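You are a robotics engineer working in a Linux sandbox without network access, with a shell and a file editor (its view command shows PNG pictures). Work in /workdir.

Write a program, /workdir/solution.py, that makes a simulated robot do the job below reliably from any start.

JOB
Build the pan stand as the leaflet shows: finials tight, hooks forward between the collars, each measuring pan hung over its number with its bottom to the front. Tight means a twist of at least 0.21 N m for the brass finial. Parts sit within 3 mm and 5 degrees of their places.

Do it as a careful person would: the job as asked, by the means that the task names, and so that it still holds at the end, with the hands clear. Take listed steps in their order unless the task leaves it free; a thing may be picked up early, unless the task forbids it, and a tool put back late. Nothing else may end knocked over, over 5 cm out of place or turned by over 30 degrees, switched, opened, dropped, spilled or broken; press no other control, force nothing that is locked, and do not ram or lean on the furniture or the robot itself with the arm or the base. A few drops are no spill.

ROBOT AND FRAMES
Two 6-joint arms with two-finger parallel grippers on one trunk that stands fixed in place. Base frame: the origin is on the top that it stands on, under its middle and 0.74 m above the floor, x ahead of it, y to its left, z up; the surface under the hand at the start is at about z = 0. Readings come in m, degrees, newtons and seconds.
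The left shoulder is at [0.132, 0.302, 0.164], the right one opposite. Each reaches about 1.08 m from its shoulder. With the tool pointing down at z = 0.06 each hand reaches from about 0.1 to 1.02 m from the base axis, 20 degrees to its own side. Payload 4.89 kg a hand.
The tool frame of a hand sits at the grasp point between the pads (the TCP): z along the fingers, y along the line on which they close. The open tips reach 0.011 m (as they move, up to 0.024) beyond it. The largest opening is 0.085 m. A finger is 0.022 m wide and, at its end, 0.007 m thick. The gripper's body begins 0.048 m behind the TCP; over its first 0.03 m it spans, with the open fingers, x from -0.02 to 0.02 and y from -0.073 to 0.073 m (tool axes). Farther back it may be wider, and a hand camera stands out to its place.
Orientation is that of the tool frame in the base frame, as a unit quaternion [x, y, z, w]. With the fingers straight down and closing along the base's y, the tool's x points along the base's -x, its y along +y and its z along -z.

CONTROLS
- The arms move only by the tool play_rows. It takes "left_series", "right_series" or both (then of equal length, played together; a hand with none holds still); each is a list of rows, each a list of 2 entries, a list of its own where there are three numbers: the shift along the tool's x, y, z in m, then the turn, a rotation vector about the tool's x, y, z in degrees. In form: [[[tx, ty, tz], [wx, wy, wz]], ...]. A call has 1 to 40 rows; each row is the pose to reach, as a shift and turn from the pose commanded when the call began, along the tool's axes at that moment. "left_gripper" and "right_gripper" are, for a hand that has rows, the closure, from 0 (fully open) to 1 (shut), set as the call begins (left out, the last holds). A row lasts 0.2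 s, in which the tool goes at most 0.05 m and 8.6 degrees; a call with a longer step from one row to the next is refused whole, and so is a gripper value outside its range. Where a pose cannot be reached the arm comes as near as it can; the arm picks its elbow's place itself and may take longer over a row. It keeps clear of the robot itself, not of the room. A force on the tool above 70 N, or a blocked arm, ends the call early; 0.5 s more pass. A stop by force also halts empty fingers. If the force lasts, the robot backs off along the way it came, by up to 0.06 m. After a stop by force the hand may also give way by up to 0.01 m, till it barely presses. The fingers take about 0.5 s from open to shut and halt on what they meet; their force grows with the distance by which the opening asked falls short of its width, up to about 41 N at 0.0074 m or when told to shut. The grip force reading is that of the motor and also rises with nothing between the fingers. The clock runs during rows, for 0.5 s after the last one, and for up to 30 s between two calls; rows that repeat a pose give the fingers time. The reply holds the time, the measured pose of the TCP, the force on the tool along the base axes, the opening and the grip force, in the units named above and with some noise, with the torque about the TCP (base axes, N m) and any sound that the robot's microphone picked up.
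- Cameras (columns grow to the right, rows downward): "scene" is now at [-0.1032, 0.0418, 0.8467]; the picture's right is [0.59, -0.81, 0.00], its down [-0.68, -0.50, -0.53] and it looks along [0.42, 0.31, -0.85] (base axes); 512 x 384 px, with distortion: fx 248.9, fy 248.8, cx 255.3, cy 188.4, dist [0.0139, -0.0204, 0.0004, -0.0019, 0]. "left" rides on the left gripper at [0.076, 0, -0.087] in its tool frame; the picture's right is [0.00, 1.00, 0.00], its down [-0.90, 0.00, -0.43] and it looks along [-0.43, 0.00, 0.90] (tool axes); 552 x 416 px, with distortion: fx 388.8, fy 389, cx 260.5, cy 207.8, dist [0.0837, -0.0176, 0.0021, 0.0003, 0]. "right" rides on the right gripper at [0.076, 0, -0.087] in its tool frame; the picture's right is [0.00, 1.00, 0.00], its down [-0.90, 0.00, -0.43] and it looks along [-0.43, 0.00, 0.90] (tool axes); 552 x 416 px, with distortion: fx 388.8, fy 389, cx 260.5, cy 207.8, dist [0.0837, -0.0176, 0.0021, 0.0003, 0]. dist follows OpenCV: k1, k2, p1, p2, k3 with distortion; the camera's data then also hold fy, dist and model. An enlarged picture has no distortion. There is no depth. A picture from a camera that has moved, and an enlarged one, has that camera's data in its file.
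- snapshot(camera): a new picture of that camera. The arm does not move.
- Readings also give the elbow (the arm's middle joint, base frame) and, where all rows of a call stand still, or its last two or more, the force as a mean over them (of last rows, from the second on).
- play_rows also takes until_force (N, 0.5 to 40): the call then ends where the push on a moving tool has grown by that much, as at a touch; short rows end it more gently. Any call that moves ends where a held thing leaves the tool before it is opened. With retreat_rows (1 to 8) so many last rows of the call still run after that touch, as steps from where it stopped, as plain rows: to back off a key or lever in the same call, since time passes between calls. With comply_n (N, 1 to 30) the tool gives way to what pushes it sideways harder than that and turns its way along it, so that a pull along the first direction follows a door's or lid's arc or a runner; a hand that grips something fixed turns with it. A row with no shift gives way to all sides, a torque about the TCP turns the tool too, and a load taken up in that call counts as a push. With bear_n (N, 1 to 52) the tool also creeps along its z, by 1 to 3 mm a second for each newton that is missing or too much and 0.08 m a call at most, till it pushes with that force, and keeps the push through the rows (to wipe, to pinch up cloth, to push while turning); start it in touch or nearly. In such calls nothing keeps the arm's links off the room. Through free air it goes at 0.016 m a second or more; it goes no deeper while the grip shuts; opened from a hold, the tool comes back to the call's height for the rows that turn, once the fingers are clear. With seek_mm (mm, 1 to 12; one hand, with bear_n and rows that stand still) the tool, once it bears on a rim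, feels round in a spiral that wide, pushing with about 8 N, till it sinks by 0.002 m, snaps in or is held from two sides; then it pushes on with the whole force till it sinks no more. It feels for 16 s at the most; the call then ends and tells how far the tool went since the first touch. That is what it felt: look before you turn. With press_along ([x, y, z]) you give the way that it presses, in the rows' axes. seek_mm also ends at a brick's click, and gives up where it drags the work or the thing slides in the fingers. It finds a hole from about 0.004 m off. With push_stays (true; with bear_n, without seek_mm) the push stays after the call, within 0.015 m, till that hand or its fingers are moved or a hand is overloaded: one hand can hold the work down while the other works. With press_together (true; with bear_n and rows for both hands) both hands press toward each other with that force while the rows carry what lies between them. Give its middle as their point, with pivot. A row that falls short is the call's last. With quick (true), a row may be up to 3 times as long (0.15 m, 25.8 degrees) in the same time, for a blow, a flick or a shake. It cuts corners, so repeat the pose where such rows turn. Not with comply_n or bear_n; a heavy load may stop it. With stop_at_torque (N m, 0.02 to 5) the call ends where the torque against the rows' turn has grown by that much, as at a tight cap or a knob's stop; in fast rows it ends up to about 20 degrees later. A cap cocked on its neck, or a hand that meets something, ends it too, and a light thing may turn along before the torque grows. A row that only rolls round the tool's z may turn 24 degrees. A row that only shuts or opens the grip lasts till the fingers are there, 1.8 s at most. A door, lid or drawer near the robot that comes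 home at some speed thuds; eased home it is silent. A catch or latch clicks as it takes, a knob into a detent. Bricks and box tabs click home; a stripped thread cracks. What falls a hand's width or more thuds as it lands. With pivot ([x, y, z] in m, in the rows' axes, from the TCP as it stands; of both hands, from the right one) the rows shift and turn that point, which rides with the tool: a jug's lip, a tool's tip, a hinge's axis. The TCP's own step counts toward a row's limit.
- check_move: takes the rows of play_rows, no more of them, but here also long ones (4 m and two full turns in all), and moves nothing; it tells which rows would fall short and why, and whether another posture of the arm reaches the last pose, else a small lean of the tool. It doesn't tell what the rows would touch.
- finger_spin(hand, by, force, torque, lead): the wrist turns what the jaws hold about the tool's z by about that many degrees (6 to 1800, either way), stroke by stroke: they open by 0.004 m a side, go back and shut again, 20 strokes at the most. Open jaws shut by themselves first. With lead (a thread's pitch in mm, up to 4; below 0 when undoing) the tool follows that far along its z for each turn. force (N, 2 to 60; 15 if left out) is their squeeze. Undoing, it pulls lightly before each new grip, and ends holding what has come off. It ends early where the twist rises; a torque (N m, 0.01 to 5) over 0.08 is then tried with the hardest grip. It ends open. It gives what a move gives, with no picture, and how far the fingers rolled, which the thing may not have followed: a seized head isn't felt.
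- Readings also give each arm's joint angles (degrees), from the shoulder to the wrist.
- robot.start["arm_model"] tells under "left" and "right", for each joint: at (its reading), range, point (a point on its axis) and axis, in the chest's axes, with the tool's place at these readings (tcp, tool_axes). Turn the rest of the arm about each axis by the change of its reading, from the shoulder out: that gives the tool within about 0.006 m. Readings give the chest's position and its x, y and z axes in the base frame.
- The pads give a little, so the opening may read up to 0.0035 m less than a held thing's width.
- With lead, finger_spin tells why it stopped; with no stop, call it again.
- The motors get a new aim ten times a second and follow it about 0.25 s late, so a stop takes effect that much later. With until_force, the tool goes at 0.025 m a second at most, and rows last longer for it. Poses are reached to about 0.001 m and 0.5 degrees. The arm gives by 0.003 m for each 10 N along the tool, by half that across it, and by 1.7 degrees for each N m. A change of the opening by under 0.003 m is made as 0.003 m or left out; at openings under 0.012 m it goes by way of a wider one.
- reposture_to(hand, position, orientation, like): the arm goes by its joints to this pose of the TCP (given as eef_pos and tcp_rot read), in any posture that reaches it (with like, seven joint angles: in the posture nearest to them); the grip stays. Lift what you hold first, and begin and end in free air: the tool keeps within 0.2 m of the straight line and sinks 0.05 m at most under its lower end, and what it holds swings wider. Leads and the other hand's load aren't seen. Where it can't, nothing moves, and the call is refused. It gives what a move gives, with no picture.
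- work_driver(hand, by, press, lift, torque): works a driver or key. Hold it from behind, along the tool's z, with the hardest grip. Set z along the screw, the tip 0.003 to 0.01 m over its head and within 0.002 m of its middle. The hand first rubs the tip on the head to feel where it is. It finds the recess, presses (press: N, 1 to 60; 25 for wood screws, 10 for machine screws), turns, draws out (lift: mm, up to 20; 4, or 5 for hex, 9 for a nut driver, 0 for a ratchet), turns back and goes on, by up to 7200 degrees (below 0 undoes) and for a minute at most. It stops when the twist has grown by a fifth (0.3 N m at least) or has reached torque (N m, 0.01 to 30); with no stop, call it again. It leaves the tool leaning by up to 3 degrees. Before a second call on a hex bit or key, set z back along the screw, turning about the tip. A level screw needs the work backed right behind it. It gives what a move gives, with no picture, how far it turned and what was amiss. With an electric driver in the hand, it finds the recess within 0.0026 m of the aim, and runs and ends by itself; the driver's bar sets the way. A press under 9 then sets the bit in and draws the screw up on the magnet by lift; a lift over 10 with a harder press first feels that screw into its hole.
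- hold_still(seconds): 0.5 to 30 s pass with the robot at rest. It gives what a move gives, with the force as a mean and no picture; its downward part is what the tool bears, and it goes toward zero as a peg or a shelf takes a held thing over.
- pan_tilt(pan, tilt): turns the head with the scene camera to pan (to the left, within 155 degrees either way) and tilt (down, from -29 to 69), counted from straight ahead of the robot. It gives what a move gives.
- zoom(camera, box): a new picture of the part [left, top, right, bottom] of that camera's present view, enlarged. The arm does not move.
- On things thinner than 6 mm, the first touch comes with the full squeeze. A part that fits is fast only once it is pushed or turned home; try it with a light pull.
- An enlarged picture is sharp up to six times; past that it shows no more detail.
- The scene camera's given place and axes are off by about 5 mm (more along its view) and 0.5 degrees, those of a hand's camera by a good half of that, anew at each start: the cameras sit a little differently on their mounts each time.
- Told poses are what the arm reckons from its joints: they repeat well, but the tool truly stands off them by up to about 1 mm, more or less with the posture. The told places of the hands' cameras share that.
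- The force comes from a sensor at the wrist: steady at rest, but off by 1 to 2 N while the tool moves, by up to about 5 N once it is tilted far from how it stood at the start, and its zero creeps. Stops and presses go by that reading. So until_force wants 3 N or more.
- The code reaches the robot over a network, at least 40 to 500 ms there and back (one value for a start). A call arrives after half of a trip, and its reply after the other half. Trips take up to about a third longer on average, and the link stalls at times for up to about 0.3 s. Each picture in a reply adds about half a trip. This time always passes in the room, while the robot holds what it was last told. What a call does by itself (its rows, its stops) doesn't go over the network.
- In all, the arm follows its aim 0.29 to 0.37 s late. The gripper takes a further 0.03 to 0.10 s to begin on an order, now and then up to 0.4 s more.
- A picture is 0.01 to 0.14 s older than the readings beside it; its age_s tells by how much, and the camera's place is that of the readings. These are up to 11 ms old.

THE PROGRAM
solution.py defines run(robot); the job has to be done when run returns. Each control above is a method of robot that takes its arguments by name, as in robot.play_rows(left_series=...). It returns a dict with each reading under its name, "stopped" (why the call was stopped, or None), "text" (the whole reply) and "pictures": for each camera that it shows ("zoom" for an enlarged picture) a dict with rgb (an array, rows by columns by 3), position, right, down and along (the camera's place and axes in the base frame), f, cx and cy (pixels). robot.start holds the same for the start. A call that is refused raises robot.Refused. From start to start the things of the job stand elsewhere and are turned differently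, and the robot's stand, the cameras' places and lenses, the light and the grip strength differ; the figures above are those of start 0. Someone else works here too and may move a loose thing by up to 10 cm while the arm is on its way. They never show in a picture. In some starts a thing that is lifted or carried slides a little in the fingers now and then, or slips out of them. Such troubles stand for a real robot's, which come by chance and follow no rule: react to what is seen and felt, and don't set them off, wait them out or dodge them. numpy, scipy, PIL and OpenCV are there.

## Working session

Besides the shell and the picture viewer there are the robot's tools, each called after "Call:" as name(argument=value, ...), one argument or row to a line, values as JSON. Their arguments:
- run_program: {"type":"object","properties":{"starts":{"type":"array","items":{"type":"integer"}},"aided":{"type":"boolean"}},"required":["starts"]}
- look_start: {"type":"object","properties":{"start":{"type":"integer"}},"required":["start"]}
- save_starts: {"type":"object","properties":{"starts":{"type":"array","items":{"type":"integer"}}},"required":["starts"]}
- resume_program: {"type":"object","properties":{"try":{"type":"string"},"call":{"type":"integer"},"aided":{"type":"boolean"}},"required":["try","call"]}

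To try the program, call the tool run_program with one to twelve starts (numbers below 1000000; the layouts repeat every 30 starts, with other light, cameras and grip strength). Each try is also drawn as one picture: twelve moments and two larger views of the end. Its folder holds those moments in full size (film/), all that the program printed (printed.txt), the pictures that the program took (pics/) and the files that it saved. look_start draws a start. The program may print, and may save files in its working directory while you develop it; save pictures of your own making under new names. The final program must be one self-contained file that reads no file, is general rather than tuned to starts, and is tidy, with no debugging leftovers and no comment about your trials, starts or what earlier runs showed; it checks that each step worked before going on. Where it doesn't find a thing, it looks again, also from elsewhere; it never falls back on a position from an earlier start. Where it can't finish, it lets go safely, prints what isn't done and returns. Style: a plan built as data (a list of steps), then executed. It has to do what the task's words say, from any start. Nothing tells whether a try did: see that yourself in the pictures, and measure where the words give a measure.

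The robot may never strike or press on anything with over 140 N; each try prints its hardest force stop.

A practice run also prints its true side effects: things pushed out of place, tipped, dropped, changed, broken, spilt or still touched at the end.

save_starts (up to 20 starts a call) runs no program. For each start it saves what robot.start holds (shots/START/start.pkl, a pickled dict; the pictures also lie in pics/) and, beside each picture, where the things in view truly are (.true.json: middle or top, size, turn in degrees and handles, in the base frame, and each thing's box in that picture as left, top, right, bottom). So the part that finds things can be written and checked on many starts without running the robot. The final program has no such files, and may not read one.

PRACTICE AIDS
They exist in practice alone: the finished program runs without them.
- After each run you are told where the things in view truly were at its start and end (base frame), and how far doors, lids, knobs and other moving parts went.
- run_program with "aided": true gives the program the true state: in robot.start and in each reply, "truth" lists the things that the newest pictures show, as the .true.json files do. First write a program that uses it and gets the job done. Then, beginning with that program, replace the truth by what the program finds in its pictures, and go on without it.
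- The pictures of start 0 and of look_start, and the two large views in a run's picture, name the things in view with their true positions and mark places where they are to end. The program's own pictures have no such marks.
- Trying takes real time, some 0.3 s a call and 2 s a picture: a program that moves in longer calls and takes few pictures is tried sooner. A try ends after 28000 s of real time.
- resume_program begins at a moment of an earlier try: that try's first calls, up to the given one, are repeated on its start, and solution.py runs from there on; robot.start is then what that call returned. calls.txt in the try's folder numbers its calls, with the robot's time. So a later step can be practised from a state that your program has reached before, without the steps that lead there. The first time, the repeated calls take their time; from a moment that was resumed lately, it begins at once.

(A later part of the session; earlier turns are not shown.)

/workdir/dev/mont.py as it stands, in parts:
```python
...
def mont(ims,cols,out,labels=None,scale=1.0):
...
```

```bash
cd /workdir; ls; ls src dev runs; cat src/10_geometry.py src/20_kinematics.py src/30_motion.py
```

```text
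dev
pics
runs
shots
solution.py
src
start0
dev:
base0.py
base1.py
cam.py
clear.py
explore1.py
kin.py
mont.py
t_fine.py
t_survey.py

runs:
002_start1
004_start0
005_start0
006_start0
007_start7
008_start7
009_start7
010_start11
010_start16
011_start0
011_start12
011_start13
011_start14
011_start17
011_start18
011_start20
011_start26
011_start28
011_start3
011_start5
011_start7

src:
10_geometry.py
20_kinematics.py
30_motion.py
import itertools

import cv2
import numpy as np
from scipy.optimize import least_squares
from scipy.spatial.transform import Rotation

X, Y, Z = np.eye(3)


class Trouble(Exception):
    """A step did not work out."""


# ---------------------------------------------------------------- geometry

def unit(v):
    v = np.asarray(v, float)
    return v / np.linalg.norm(v, axis=-1, keepdims=True)


def turn(axis, degrees):
    return Rotation.from_rotvec(np.asarray(axis, float) * degrees, degrees=True).as_matrix()


def angle(a, b):
    return float(np.degrees(np.arccos(np.clip(unit(a) @ unit(b), -1, 1))))


def wrap(degrees, period=360):
    return (degrees + period / 2) % period - period / 2


class Pose:
    """A place p and axes R. `a @ b` chains poses or carries points."""

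    def __init__(self, p=(0, 0, 0), R=None):
        self.p = np.array(p, float)
        self.R = np.eye(3) if R is None else np.array(R, float)

    def __matmul__(self, other):
        if isinstance(other, Pose):
            return Pose(self @ other.p, self.R @ other.R)
        return np.asarray(other, float) @ self.R.T + self.p

    def inv(self):
        return Pose(-self.p @ self.R, self.R.T)

    def shifted(self, by):
        return Pose(self.p + by, self.R)

    def turned(self, axis, degrees, about=None):
        about = self.p if about is None else about
        R = turn(axis, degrees)
        return Pose(about + R @ (self.p - about), R @ self.R)

    def nudged(self, by):
        """Shifted by by[:3] (mm) and turned by by[3:] (degrees), both in its own axes."""
        return self @ Pose(np.asarray(by[:3]) / 1000, turn(by[3:], 1))

    def toward(self, other, share):
        step = Rotation.from_matrix(self.R.T @ other.R).as_rotvec(degrees=True)
        return Pose(self.p + share * (other.p - self.p), self.R @ turn(step, share))

    def gap(self, other):
        """Distance (m) and turn (degrees) to another pose."""
        return (float(np.linalg.norm(other.p - self.p)),
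                float(np.degrees(Rotation.from_matrix(self.R.T @ other.R).magnitude())))

    @property
    def yaw(self):
        return float(np.degrees(np.arctan2(self.R[1, 0], self.R[0, 0])))

    def __repr__(self):
        turns = Rotation.from_matrix(self.R).as_euler('ZYX', degrees=True)
        return '%s mm %s deg' % (np.round(self.p * 1000, 1), np.round(turns, 2))


def flat(p, yaw=0.0):
    return Pose(p, turn(Z, yaw))


def down(yaw=0.0, tilt=0.0):
    """Tool axes with the fingers down. At yaw 0 they close along y and the camera is on the
    robot's side; a positive tilt leans the wrist away from the camera's side."""
    return turn(Z, yaw) @ np.diag([-1.0, 1.0, -1.0]) @ turn(Y, tilt)


def box(pose, low, high):
    """An obstacle: its middle pose and half sizes, from two corners in the pose's axes."""
    low, high = np.array(low, float), np.array(high, float)
    return pose @ Pose((low + high) / 2), (high - low) / 2


def balls(a, b, radius):
    """A rod from a to b as rows of x, y, z, radius."""
    count = int(np.linalg.norm(np.subtract(b, a)) / (0.7 * radius)) + 2
    return np.c_[np.linspace(a, b, count), np.full(count, radius)]


def box_distance(points, obstacle):
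    pose, half = obstacle
    out = np.abs((points - pose.p) @ pose.R) - half
    return np.linalg.norm(np.maximum(out, 0), axis=-1) + np.minimum(out.max(-1), 0)


# ---------------------------------------------------------------- the left arm's model

CAMERA = Pose([0.076, 0, -0.087], np.array([[0, 1, 0], [-0.9026, 0, -0.4305], [-0.4305, 0, 0.9026]]).T)
JOINTS = [0, 1, 3, 4, 5, 6]


class Kinematics:
    """Joint angles to poses and back, and the arm's bulk as a set of balls."""

    def __init__(self, start):
        model, chest = start['arm_model']['left'], np.array(start['chest position'])
        self.at = np.array(model['at'])[JOINTS]
        self.limits = np.array(model['range'])[JOINTS]
        self.points = np.array(model['point'])[JOINTS] + chest
        self.axes = unit(np.array(model['axis'])[JOINTS])
        axes = Rotation.from_matrix(np.array(model['tool_axes']).T).as_matrix()
        self.tool = Pose(np.array(model['tcp']) + chest, axes)
        base, shoulder, elbow, wrist, knuckle, flange = self.points
        side = -self.axes[1]
        self.offset = (knuckle - base) @ side
        upper, fore = (v - side * (v @ side) for v in (elbow - shoulder, wrist - elbow))
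        self.upper, self.fore = np.linalg.norm(upper), np.linalg.norm(fore)
        self.link = abs((flange - knuckle) @ self.axes[4])
        self.hand = (self.tool.p - knuckle) @ axes[:, 2]
        centre = self.tool.p - self.hand * axes[:, 2]
        links = [(0, balls(base - 0.12 * Z, base + 0.02 * Z, 0.066)),
                 (1, balls(shoulder - 0.08 * side, shoulder + 0.018 * side, 0.064)),
                 (1, balls(shoulder, shoulder + upper, 0.05)),
                 (2, balls(elbow + 0.01 * side, elbow + 0.14 * side, 0.062)),
                 (2, balls(elbow, wrist, 0.04)),
                 (3, balls(wrist - 0.02 * side, wrist + 0.12 * side, 0.043)),
                 (4, balls(knuckle - 0.15 * (centre - knuckle), centre, 0.043)),
                 (4, balls(centre - 0.02 * axes[:, 2], centre + 0.1 * axes[:, 2], 0.043))]
        self.link_of = np.concatenate([np.full(len(b), k) for k, b in links])
        self.arm = np.vstack([b for _, b in links])
        self.palm = np.vstack([balls([0, 0, -0.14], [0, 0, -0.085], 0.04),
                               balls([0, -0.053, -0.066], [0, 0.053, -0.066], 0.022),
                               balls([0.04, 0, -0.13], [0.076, 0, -0.1], 0.014),
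                               balls([0.081, -0.008, -0.098], [0.081, 0.008, -0.098], 0.026)])

    def frames(self, q):
        """For rows of joint angles, how each link is turned and shifted from the model's stance."""
        q = np.radians(np.atleast_2d(q) - self.at)
        R, t, out = np.tile(np.eye(3), (len(q), 1, 1)), np.zeros((len(q), 3)), []
        for k in range(6):
            r = Rotation.from_rotvec(q[:, k, None] * self.axes[k]).as_matrix()
            t = t + np.einsum('nij,nj->ni', R, self.points[k] - r @ self.points[k])
            R = R @ r
            out.append((R, t))
        return out

    def poses(self, q):
        return [Pose(t, R) @ self.tool for R, t in zip(*self.frames(q)[5])]

    def solve(self, pose):
        """The joint angles for a pose with the elbow up, or None."""
        base, z = self.points[0], pose.R[:, 2]
        centre = pose.p - self.hand * z - base
        far = np.hypot(*centre[:2])
        if far < self.offset + 0.03:
            return None
        heading = np.arctan2(centre[1], centre[0]) + np.arcsin(self.offset / far)
        out = np.array([np.cos(heading), np.sin(heading), 0])
        left = np.cross(Z, out)
        link = unit(np.cross(z, left))
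        wrist = centre - self.link * link
        reach = np.hypot(wrist @ out, wrist[2])
        bend = (reach ** 2 - self.upper ** 2 - self.fore ** 2) / (2 * self.upper * self.fore)
        if abs(bend) > 0.97:
            return None
        elbow = np.arccos(bend)
        lift = np.arctan2(wrist @ out, wrist[2]) - np.arctan2(self.fore * np.sin(elbow), self.upper + self.fore * bend)
        q = np.degrees([-heading, lift, elbow, lift + elbow + np.arctan2(link[2], link @ out),
                        np.arccos(-z @ left), np.arctan2(-link @ pose.R[:, 1], -link @ pose.R[:, 0])])
        inside = np.all(q > self.limits[:, 0] + 4) and np.all(q < self.limits[:, 1] - 4)
        return q if inside and 15 < q[4] < 165 else None

    def clearance(self, q, obstacles, load=None):
        """The least room (m) between the arm, with what it carries, and the obstacles or itself."""
        frames = self.frames(q)
        hand = self.palm if load is None else np.vstack([self.palm, load])
        model = np.vstack([self.arm, np.c_[self.tool @ hand[:, :3], hand[:, 3]]])
        link_of = np.r_[self.link_of, np.full(len(hand), 5)]
        at = np.concatenate([np.einsum('nij,mj->nmi', R, model[link_of == k, :3]) + t[:, None]
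                             for k, (R, t) in enumerate(frames)], axis=1)
        radius, moving = model[:, 3], link_of > 0
        room = np.full(len(at), np.inf)
        for obstacle in obstacles:
            room = np.minimum(room, (box_distance(at[:, moving], obstacle) - radius[moving]).min(1))
        for a, b in ((link_of <= 1, link_of >= 3), (link_of == 2, link_of == 5)):
            apart = np.linalg.norm(at[:, a, None] - at[:, None, b], axis=-1) - radius[a, None] - radius[b]
            room = np.minimum(room, apart.min((1, 2)))
        return room


# ---------------------------------------------------------------- moving the left arm

FULL_OPENING = 0.0853
ROOM = 0.012


def finger_tip(opening):
    """How far the finger tips reach beyond the TCP at an opening."""
    return float(np.interp(opening, [0, 0.02, 0.04, 0.06, 0.075, FULL_OPENING],
                           [0.024, 0.0237, 0.022, 0.0186, 0.0147, 0.011]))


def finger_balls(opening):
    y, tip = opening / 2 + 0.005, finger_tip(opening)
    rods = [balls([x, s * y, tip - 0.005], [x, s * y, tip - 0.035], 0.006) for s in (-1, 1) for x in (-0.006, 0.006)]
    return np.vstack(rods + [balls([0, s * (y + 0.008), tip - 0.04], [0, s * (y + 0.016), -0.05], 0.014) for s in (-1, 1)])


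def eased(count):
    """Shares of a way, slow at both ends."""
    return (1 - np.cos(np.pi * np.arange(1, count + 1) / count)) / 2


class Hand:
    """The left hand: readings, straight moves, and planned moves that keep off the obstacles."""

    def __init__(self, robot, obstacles):
        self.robot, self.obstacles = robot, obstacles
        self.kin = Kinematics(robot.start)
        self.load = None
        self.read(robot.start)
        self.aim = self.pose

    def read(self, reply):
        self.reply = reply
        self.pose = Pose(reply['left_eef_pos'], Rotation.from_quat(reply['left_tcp_rot']).as_matrix())
        self.q = np.array(reply['left_joint angles'])[JOINTS]
        self.opening = reply['left_opening']
        self.force = np.array(reply['left_wrist_force'])
        return reply

    def play(self, poses, opening=None, **options):
        """Plays poses as rows. Returns why it stopped early, or None."""
        if opening is not None:
            options['left_gripper'] = float(np.clip(1 - opening / FULL_OPENING, 0, 1))
        for k in range(0, len(poses), 40):
            steps = [self.aim.inv() @ pose for pose in poses[k:k + 40]]
            rows = [[s.p.tolist(), Rotation.from_matrix(s.R).as_rotvec(degrees=True).tolist()] for s in steps]
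            reply = self.read(self.robot.play_rows(left_series=rows, **options))
            self.aim = poses[k:k + 40][-1]
            if reply['stopped'] or 'bear_n' in options or 'out of reach' in reply['text']:
                self.aim = self.pose
            if reply['stopped']:
                return reply['stopped']
        return None

    def line(self, goal, speed=0.1, **options):
        """Moves straight to a pose."""
        far, degrees = self.aim.gap(goal)
        count = int(np.ceil(np.pi / 2 * max(far / (0.2 * speed), degrees / 7, 0.6)))
        return self.play([self.aim.toward(goal, s) for s in eased(count)] + [goal], **options)

    def grip(self, opening):
        """Drives the fingers toward an opening and returns the opening that they reach."""
        self.play([self.aim] * 3, opening=opening)
        return self.opening

    def bulk(self):
        fingers = finger_balls(self.opening)
        return fingers if self.load is None else np.vstack([fingers, self.load])

    def route(self, goal):
        """Joint angles to pass on the way to a pose, or None if no way with room is found."""
        end = self.kin.solve(goal)
        if end is None:
            return None
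        obstacles, bulk = self.obstacles(), self.bulk()
        first, last = self.kin.clearance([self.q, end], obstacles, bulk)
        if last < 0.002:
            return None

        def variants(pose, q):
            out = [q]
            for z, x in itertools.product((pose.p[2], pose.p[2] + 0.06, 0.22, 0.3, 0.34), (0, 0.42, 0.48, 0.55)):
                if pose.p[2] <= z <= 0.34:
                    other = self.kin.solve(Pose([max(x, pose.p[0]), pose.p[1], z], pose.R))
                    if other is not None and all(np.abs(other - o).max() > 1 for o in out):
                        out.append(other)
            return out

        known = {}

        def free(a, b):
            key = (a.tobytes(), b.tobytes())
            if key not in known:
                q = np.linspace(a, b, int(np.abs((b - a) * [1, 1, 1, 0.6, 0.6, 0.5]).max() / 1.5) + 2)
                need = np.full(len(q), ROOM)
                for edge, room in ((self.q, first), (end, last)):
                    need = np.minimum(need, room - 0.001 + 0.0006 * np.abs(q - edge).max(1))
                known[key] = bool(np.all(self.kin.clearance(q, obstacles, bulk) >= need))
            return known[key]

        ways = [[self.q, a, b, end] for a in variants(self.pose, self.q) for b in variants(goal, end)]
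        ways.sort(key=lambda way: np.linalg.norm(np.diff(way, axis=0)[:, :5], axis=1).sum())
        for way in ways:
            if free(way[0], way[1]) and free(way[2], way[3]) and free(way[1], way[2]):
                return way
        return None

    def go(self, goal, speed=0.2, **options):
        """Moves to a pose by a way that keeps off all that is known."""
        way = self.route(goal)
        if way is None:
            raise Trouble('no free way to %s' % goal)
        poses = []
        for a, b in zip(way, way[1:]):
            if np.abs(b - a).max() > 1e-6:
                along = self.kin.poses(np.linspace(a, b, 13))
                far, degrees = 12 * np.max([u.gap(v) for u, v in zip(along, along[1:])], axis=0)
                count = int(np.ceil(np.pi / 2 * max(far / (0.2 * speed), degrees / 7.5, 1)))
                poses += self.kin.poses(a + np.outer(eased(count), b - a))
        stopped = self.play(poses[:-1] + [goal, goal], **options)
        if stopped:
            raise Trouble(stopped)
        if self.pose.gap(goal)[0] > 0.01:
            raise Trouble('the arm fell short of %s' % goal)
```

```bash
cd /workdir; cat dev/cam.py dev/mont.py dev/t_survey.py; nproc; free -g; python3 -c "import cv2,scipy,numpy;print(cv2.__version__,scipy.__version__,numpy.__version__)"
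```

```text
import numpy as np,cv2,pickle,json
def K(c): return np.array([[c['f'],0,c['cx']],[0,c.get('fy',c['f']),c['cy']],[0,0,1.]])
def axes(c): return np.array([c['right'],c['down'],c['along']],float)
def ray(c,uv):
    n=cv2.undistortPoints(np.array(uv,float).reshape(-1,1,2),K(c),np.array(c.get('dist',np.zeros(5)),float)).reshape(-1,2)
    return np.c_[n,np.ones(len(n))]@axes(c)
def onz(c,uv,z):
    r=ray(c,uv);return c['position']+r*((z-c['position'][2])/r[:,2])[:,None]
def proj(c,P):
    d=(np.array(P,float).reshape(-1,3)-c['position'])@axes(c).T
    return cv2.projectPoints(d,np.zeros(3),np.zeros(3),K(c),np.array(c.get('dist',np.zeros(5)),float))[0].reshape(-1,2)
def tri(obs):
    A=np.zeros((3,3));b=np.zeros(3)
    for c,uv in obs:
        r=ray(c,uv)[0];r/=np.linalg.norm(r);M=np.eye(3)-np.outer(r,r);A+=M;b+=M@c['position']
    P=np.linalg.solve(A,b);return P,[np.round(proj(c,P)[0]-uv,1) for c,uv in obs]
def topdown(c,x0,x1,y0,y1,z,res):
    X,Y=np.meshgrid(np.arange(x0,x1,res),np.arange(y0,y1,res),indexing='ij')
    uv=proj(c,np.c_[X.ravel(),Y.ravel(),np.full(X.size,z)]).astype(np.float32).reshape(*X.shape,2)
    return cv2.remap(c['rgb'],uv[...,0],uv[...,1],cv2.INTER_LINEAR)
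import pickle,sys,numpy as np,cv2
from PIL import Image
def mont(ims,cols,out,labels=None,scale=1.0):
    h=max(i.shape[0] for i in ims);w=max(i.shape[1] for i in ims)
    rows=-(-len(ims)//cols);o=np.zeros((rows*h,cols*w,3),np.uint8)
    for k,i in enumerate(ims):
        i=np.ascontiguousarray(i)
        if i.ndim==2:i=np.dstack([i]*3)
        if labels: i=i.copy();cv2.putText(i,str(labels[k]),(4,16),0,0.55,(0,255,255),2)
        o[k//cols*h:k//cols*h+i.shape[0],k%cols*w:k%cols*w+i.shape[1]]=i
    if scale!=1:o=cv2.resize(o,None,fx=scale,fy=scale,interpolation=cv2.INTER_AREA)
    Image.fromarray(o).save(out)
import pickle
np.set_printoptions(precision=3,suppress=True,linewidth=200)
LOG=[]
def run(robot):
    W=Pose()
    TR={}
    def note(r):
        seen={}
        for t in r['truth']: seen.setdefault(t['name'],[]).append(t)
        for k,v in seen.items():
            if len(v)>=len(TR.get(k,[])): TR[k]=v
    note(robot.start)
    obst=[box(W,[-1,-2,-1],[-0.235,2,2]),box(W,[-1,-2,-1],[1,2,0]),box(W,[-0.16,-0.04,0],[0,0.04,0.9]),box(W,[-1,0,0.72],[0.1,2,0.8])]
    def obstacles():
        o=list(obst)
        for t in TR.get('square brass post',[]):
            if np.hypot(t['centre'][0]-0.06,t['centre'][1]-0.42)>0.25: o.append(box(Pose(t['centre']),[-0.009,-0.009,-0.12],[0.009,0.009,0.113]))
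        return o
    H=Hand(robot,obstacles)
    p=np.array(robot.start['right_eef_pos']);d=np.array([0.45,-0.35,0.33])-p
    robot.play_rows(right_series=[[(down().T@d*s).tolist(),[0,0,0]] for s in eased(20)])
    r=robot.pan_tilt(pan=-110,tilt=69);print(list(r['pictures']))
    r=robot.snapshot(camera='scene');r['tag']='wall';LOG.append(r)
    def snap(tag):
        r=robot.snapshot(camera='left');r['hand']=H.reply;r['tag']=tag;LOG.append(r);note(r);return r
    def go(P,tag):
        try: H.go(P,speed=0.24)
        except Trouble as e: print(tag,e);return
        if 'leant' in H.reply['text']: print(H.reply['text'])
        snap(tag)
    for y in (0.14,0.48,0.82):
        go(Pose([0.41,y,0.31],down(0,25)),'survey')
    f=TR['limestone foot'][0]
    c=np.array(f['centre']);a=np.radians(f['yaw']);u=np.array([np.cos(a),np.sin(a),0]);B=c+0.16*u
    B[0]=max(B[0],0.3)
    for yaw,h in((0,0.25),(90,0.25),(180,0.25),(180,0.13),(0,0.13),(-90,0.13)):
        go(Pose([B[0]+0.01,B[1],h],down(yaw)),'calib')
    r=TR['collared brass rail'][0]
    go(Pose([*r['centre'][:2],0.25],down(0)),'rail')
    go(Pose([*r['centre'][:2],0.10],down(wrap(r['yaw'],180)%180)),'railhover')
    go(Pose([*TR['tiny measuring pan'][0]['centre'][:2],0.11],down(90,-25)).shifted([0.03,0.04,0]),'pan')
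    t=TR['square brass post'][-1]
    go(Pose([t['centre'][0]+0.045,t['centre'][1],0.27],down(t['yaw']-90,25)),'post')
    t=TR['saddle hook'][1]
    go(Pose([*t['centre'][:2],0.15],down(t['yaw']-180)),'hook')
    t=TR['brass finial'][1]
    go(Pose([*t['centre'][:2],0.11],down(0)),'finial')
    pickle.dump(LOG,open('log.pkl','wb'))
2
               total        used        free      shared  buff/cache   available
Mem:               3           0           3           0           0           3
Swap:              0           0           0
4.12.0 1.16.1 2.3.5
```

View /workdir/start0/pics/000_scene.png

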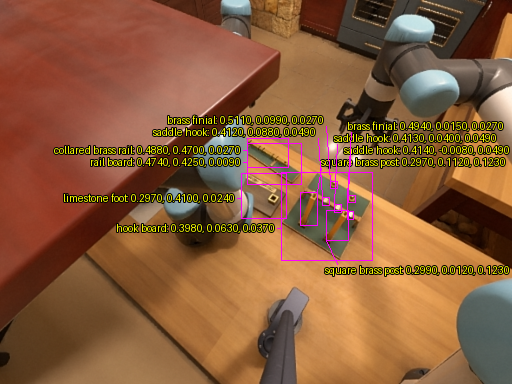

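```bash
cd /workdir; mkdir -p pics; cat > dev/v1.py <<'E'
import sys,pickle;sys.path.insert(0,'dev')
from mont import mont
L=pickle.load(open('runs/006_start0/log.pkl','rb'))
for i,r in enumerate(L):
    print(i,r.get('tag'),[(k,p['rgb'].shape,round(p['f']),p['position']) for k,p in r['pictures'].items()])
E
python3 dev/v1.py; python3 -c "
import json;d=json.load(open('shots/0/pics/000_scene.true.json')) if __import__('os').path.exists('shots/0/pics/000_scene.true.json') else None
print(json.dumps(d)[:5000])"; ls shots/0 shots/0/pics
```

```text
0 leaflet [('left', (416, 552, 3), 389, array([0.4128, 0.7888, 0.2385]))]
1 leaflet [('zoom', (417, 552, 3), 1071, array([0.4128, 0.7888, 0.2385]))]
2 leaflet [('zoom', (417, 552, 3), 1071, array([0.4128, 0.7888, 0.2385]))]
3 leaflet [('left', (416, 552, 3), 389, array([0.4149, 0.7867, 0.2087]))]
4 leaflet [('zoom', (417, 552, 3), 921, array([0.415 , 0.7867, 0.2088]))]
5 leaflet [('zoom', (417, 552, 3), 926, array([0.415 , 0.7867, 0.2087]))]
6 panfront [('left', (416, 552, 3), 389, array([0.5504, 0.6785, 0.1969]))]
7 panfront [('zoom', (417, 552, 3), 694, array([0.5504, 0.6785, 0.197 ]))]
8 panside [('left', (416, 552, 3), 389, array([0.4393, 0.5453, 0.1612]))]
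9 panside [('zoom', (417, 552, 3), 762, array([0.4393, 0.5454, 0.1612]))]
10 pantop [('left', (416, 552, 3), 389, array([0.4378, 0.6992, 0.2311]))]
11 pantop [('zoom', (417, 552, 3), 599, array([0.4378, 0.6992, 0.2311]))]
12 pans [('left', (416, 552, 3), 389, array([0.3723, 0.7462, 0.3911]))]
13 rail [('left', (416, 552, 3), 389, array([0.4834, 0.4676, 0.3622]))]
14 rail [('zoom', (417, 552, 3), 1146, array([0.4834, 0.4676, 0.3622]))]
15 foot [('left', (416, 552, 3), 389, array([0.2931, 0.4102, 0.3905]))]
16 foot [('zoom', (417, 552, 3), 1862, array([0.2931, 0.4102, 0.3905]))]
17 posttop [('left', (416, 552, 3), 389, array([0.2981, 0.1089, 0.4305]))]
18 posttop [('zoom', (417, 552, 3), 1644, array([0.2981, 0.109 , 0.4305]))]
19 postside [('left', (416, 552, 3), 389, array([ 0.4787, -0.0276,  0.2998]))]
20 postside [('zoom', (417, 552, 3), 1695, array([ 0.4787, -0.0276,  0.2998]))]
21 hooks [('left', (416, 552, 3), 389, array([ 0.5571, -0.0191,  0.1937]))]
22 hooks [('zoom', (417, 552, 3), 1185, array([ 0.5571, -0.0191,  0.1937]))]
23 postfoot [('zoom', (417, 552, 3), 1710, array([ 0.5571, -0.0191,  0.1937]))]
24 fin [('left', (416, 552, 3), 389, array([ 0.6164, -0.0395,  0.1612]))]
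25 fin [('zoom', (417, 552, 3), 1482, array([ 0.6163, -0.0395,  0.1613]))]
26 hookside [('left', (416, 552, 3), 389, array([ 0.4663, -0.1804,  0.2182]))]
27 hookside [('zoom', (417, 552, 3), 1252, array([ 0.4664, -0.1804,  0.2181]))]
{"time_s": 0.0, "things": [{"name": "limestone foot", "centre": [0.297, 0.41, 0.024], "size": [0.37, 0.12, 0.047], "yaw": 93.0, "tilt": 0, "foot_top_z": [0.0, 0.047], "box": [241, 173, 286, 218]}, {"name": "square brass post", "centre": [0.299, 0.012, 0.123], "size": [0.016, 0.016, 0.222], "yaw": 91.0, "tilt": 0, "foot_top_z": [0.012, 0.234], "box": [326, 210, 348, 240]}, {"name": "square brass post", "centre": [0.297, 0.112, 0.123], "size": [0.016, 0.016, 0.222], "yaw": 91.0, "tilt": 0, "foot_top_z": [0.012, 0.234], "box": [300, 192, 317, 225]}, {"name": "collared brass rail", "centre": [0.488, 0.47, 0.027], "size": [0.344, 0.018, 0.018], "yaw": -92.0, "tilt": 0, "foot_top_z": [0.018, 0.036], "box": [247, 138, 288, 167]}, {"name": "saddle hook", "centre": [0.414, -0.008, 0.049], "size": [0.014, 0.049, 0.053], "yaw": 91.0, "tilt": 0, "foot_top_z": [0.022, 0.075], "box": [347, 211, 353, 219]}, {"name": "saddle hook", "centre": [0.413, 0.04, 0.049], "size": [0.014, 0.049, 0.053], "yaw": 91.0, "tilt": 0, "foot_top_z": [0.022, 0.075], "box": [334, 204, 341, 212]}, {"name": "saddle hook", "centre": [0.412, 0.088, 0.049], "size": [0.014, 0.049, 0.053], "yaw": 91.0, "tilt": 0, "foot_top_z": [0.022, 0.075], "box": [322, 197, 329, 205]}, {"name": "saddle hook", "centre": [0.411, 0.136, 0.049], "size": [0.014, 0.049, 0.053], "yaw": 91.0, "tilt": 0, "foot_top_z": [0.022, 0.075]}, {"name": "large measuring pan", "centre": [0.456, 0.7, 0.029], "size": [0.058, 0.122, 0.034], "yaw": -90.0, "tilt": 180, "foot_top_z": [0.012, 0.047]}, {"name": "brass finial",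 "centre": [0.494, 0.015, 0.027], "size": [0.028, 0.027, 0.03], "yaw": 91.0, "tilt": 0, "foot_top_z": [0.012, 0.042], "box": [347, 195, 355, 202]}, {"name": "brass finial", "centre": [0.511, 0.099, 0.027], "size": [0.028, 0.027, 0.03], "yaw": 2.0, "tilt": 0, "foot_top_z": [0.012, 0.042], "box": [330, 181, 337, 188]}, {"name": "rail board", "centre": [0.474, 0.425, 0.009], "size": [0.376, 0.066, 0.018], "yaw": 86.0, "tilt": 0, "foot_top_z": [0.0, 0.018], "box": [247, 143, 301, 184]}, {"name": "hook board", "centre": [0.398, 0.063, 0.037], "size": [0.236, 0.276, 0.073], "yaw": 91.0, "tilt": 0, "foot_top_z": [0.0, 0.073], "box": [281, 172, 372, 260]}, {"name": "pan board", "centre": [0.375, 0.75, 0.006], "size": [0.226, 0.336, 0.012], "yaw": 90.0, "tilt": 0, "foot_top_z": [0.0, 0.012]}]}
shots/0:
pics
start.pkl

shots/0/pics:
000_left.json
000_left.png
000_left.true.json
000_right.json
000_right.png
000_right.true.json
000_scene.json
000_scene.png
000_scene.true.json
```

```bash
cd /workdir; cat > dev/v1.py <<'E'
import sys,pickle;sys.path.insert(0,'dev')
from mont import mont
L=pickle.load(open('runs/006_start0/log.pkl','rb'))
g=lambda i:list(L[i]['pictures'].values())[0]['rgb']
mont([g(i) for i in (4,5,7,9,11,14)],3,'pics/a.png',[4,5,7,9,11,14])
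mont([g(i) for i in (16,18,20,22,25,27)],3,'pics/b.png',[16,18,20,22,25,27])
E
python3 dev/v1.py
```

```text
(no output)
```

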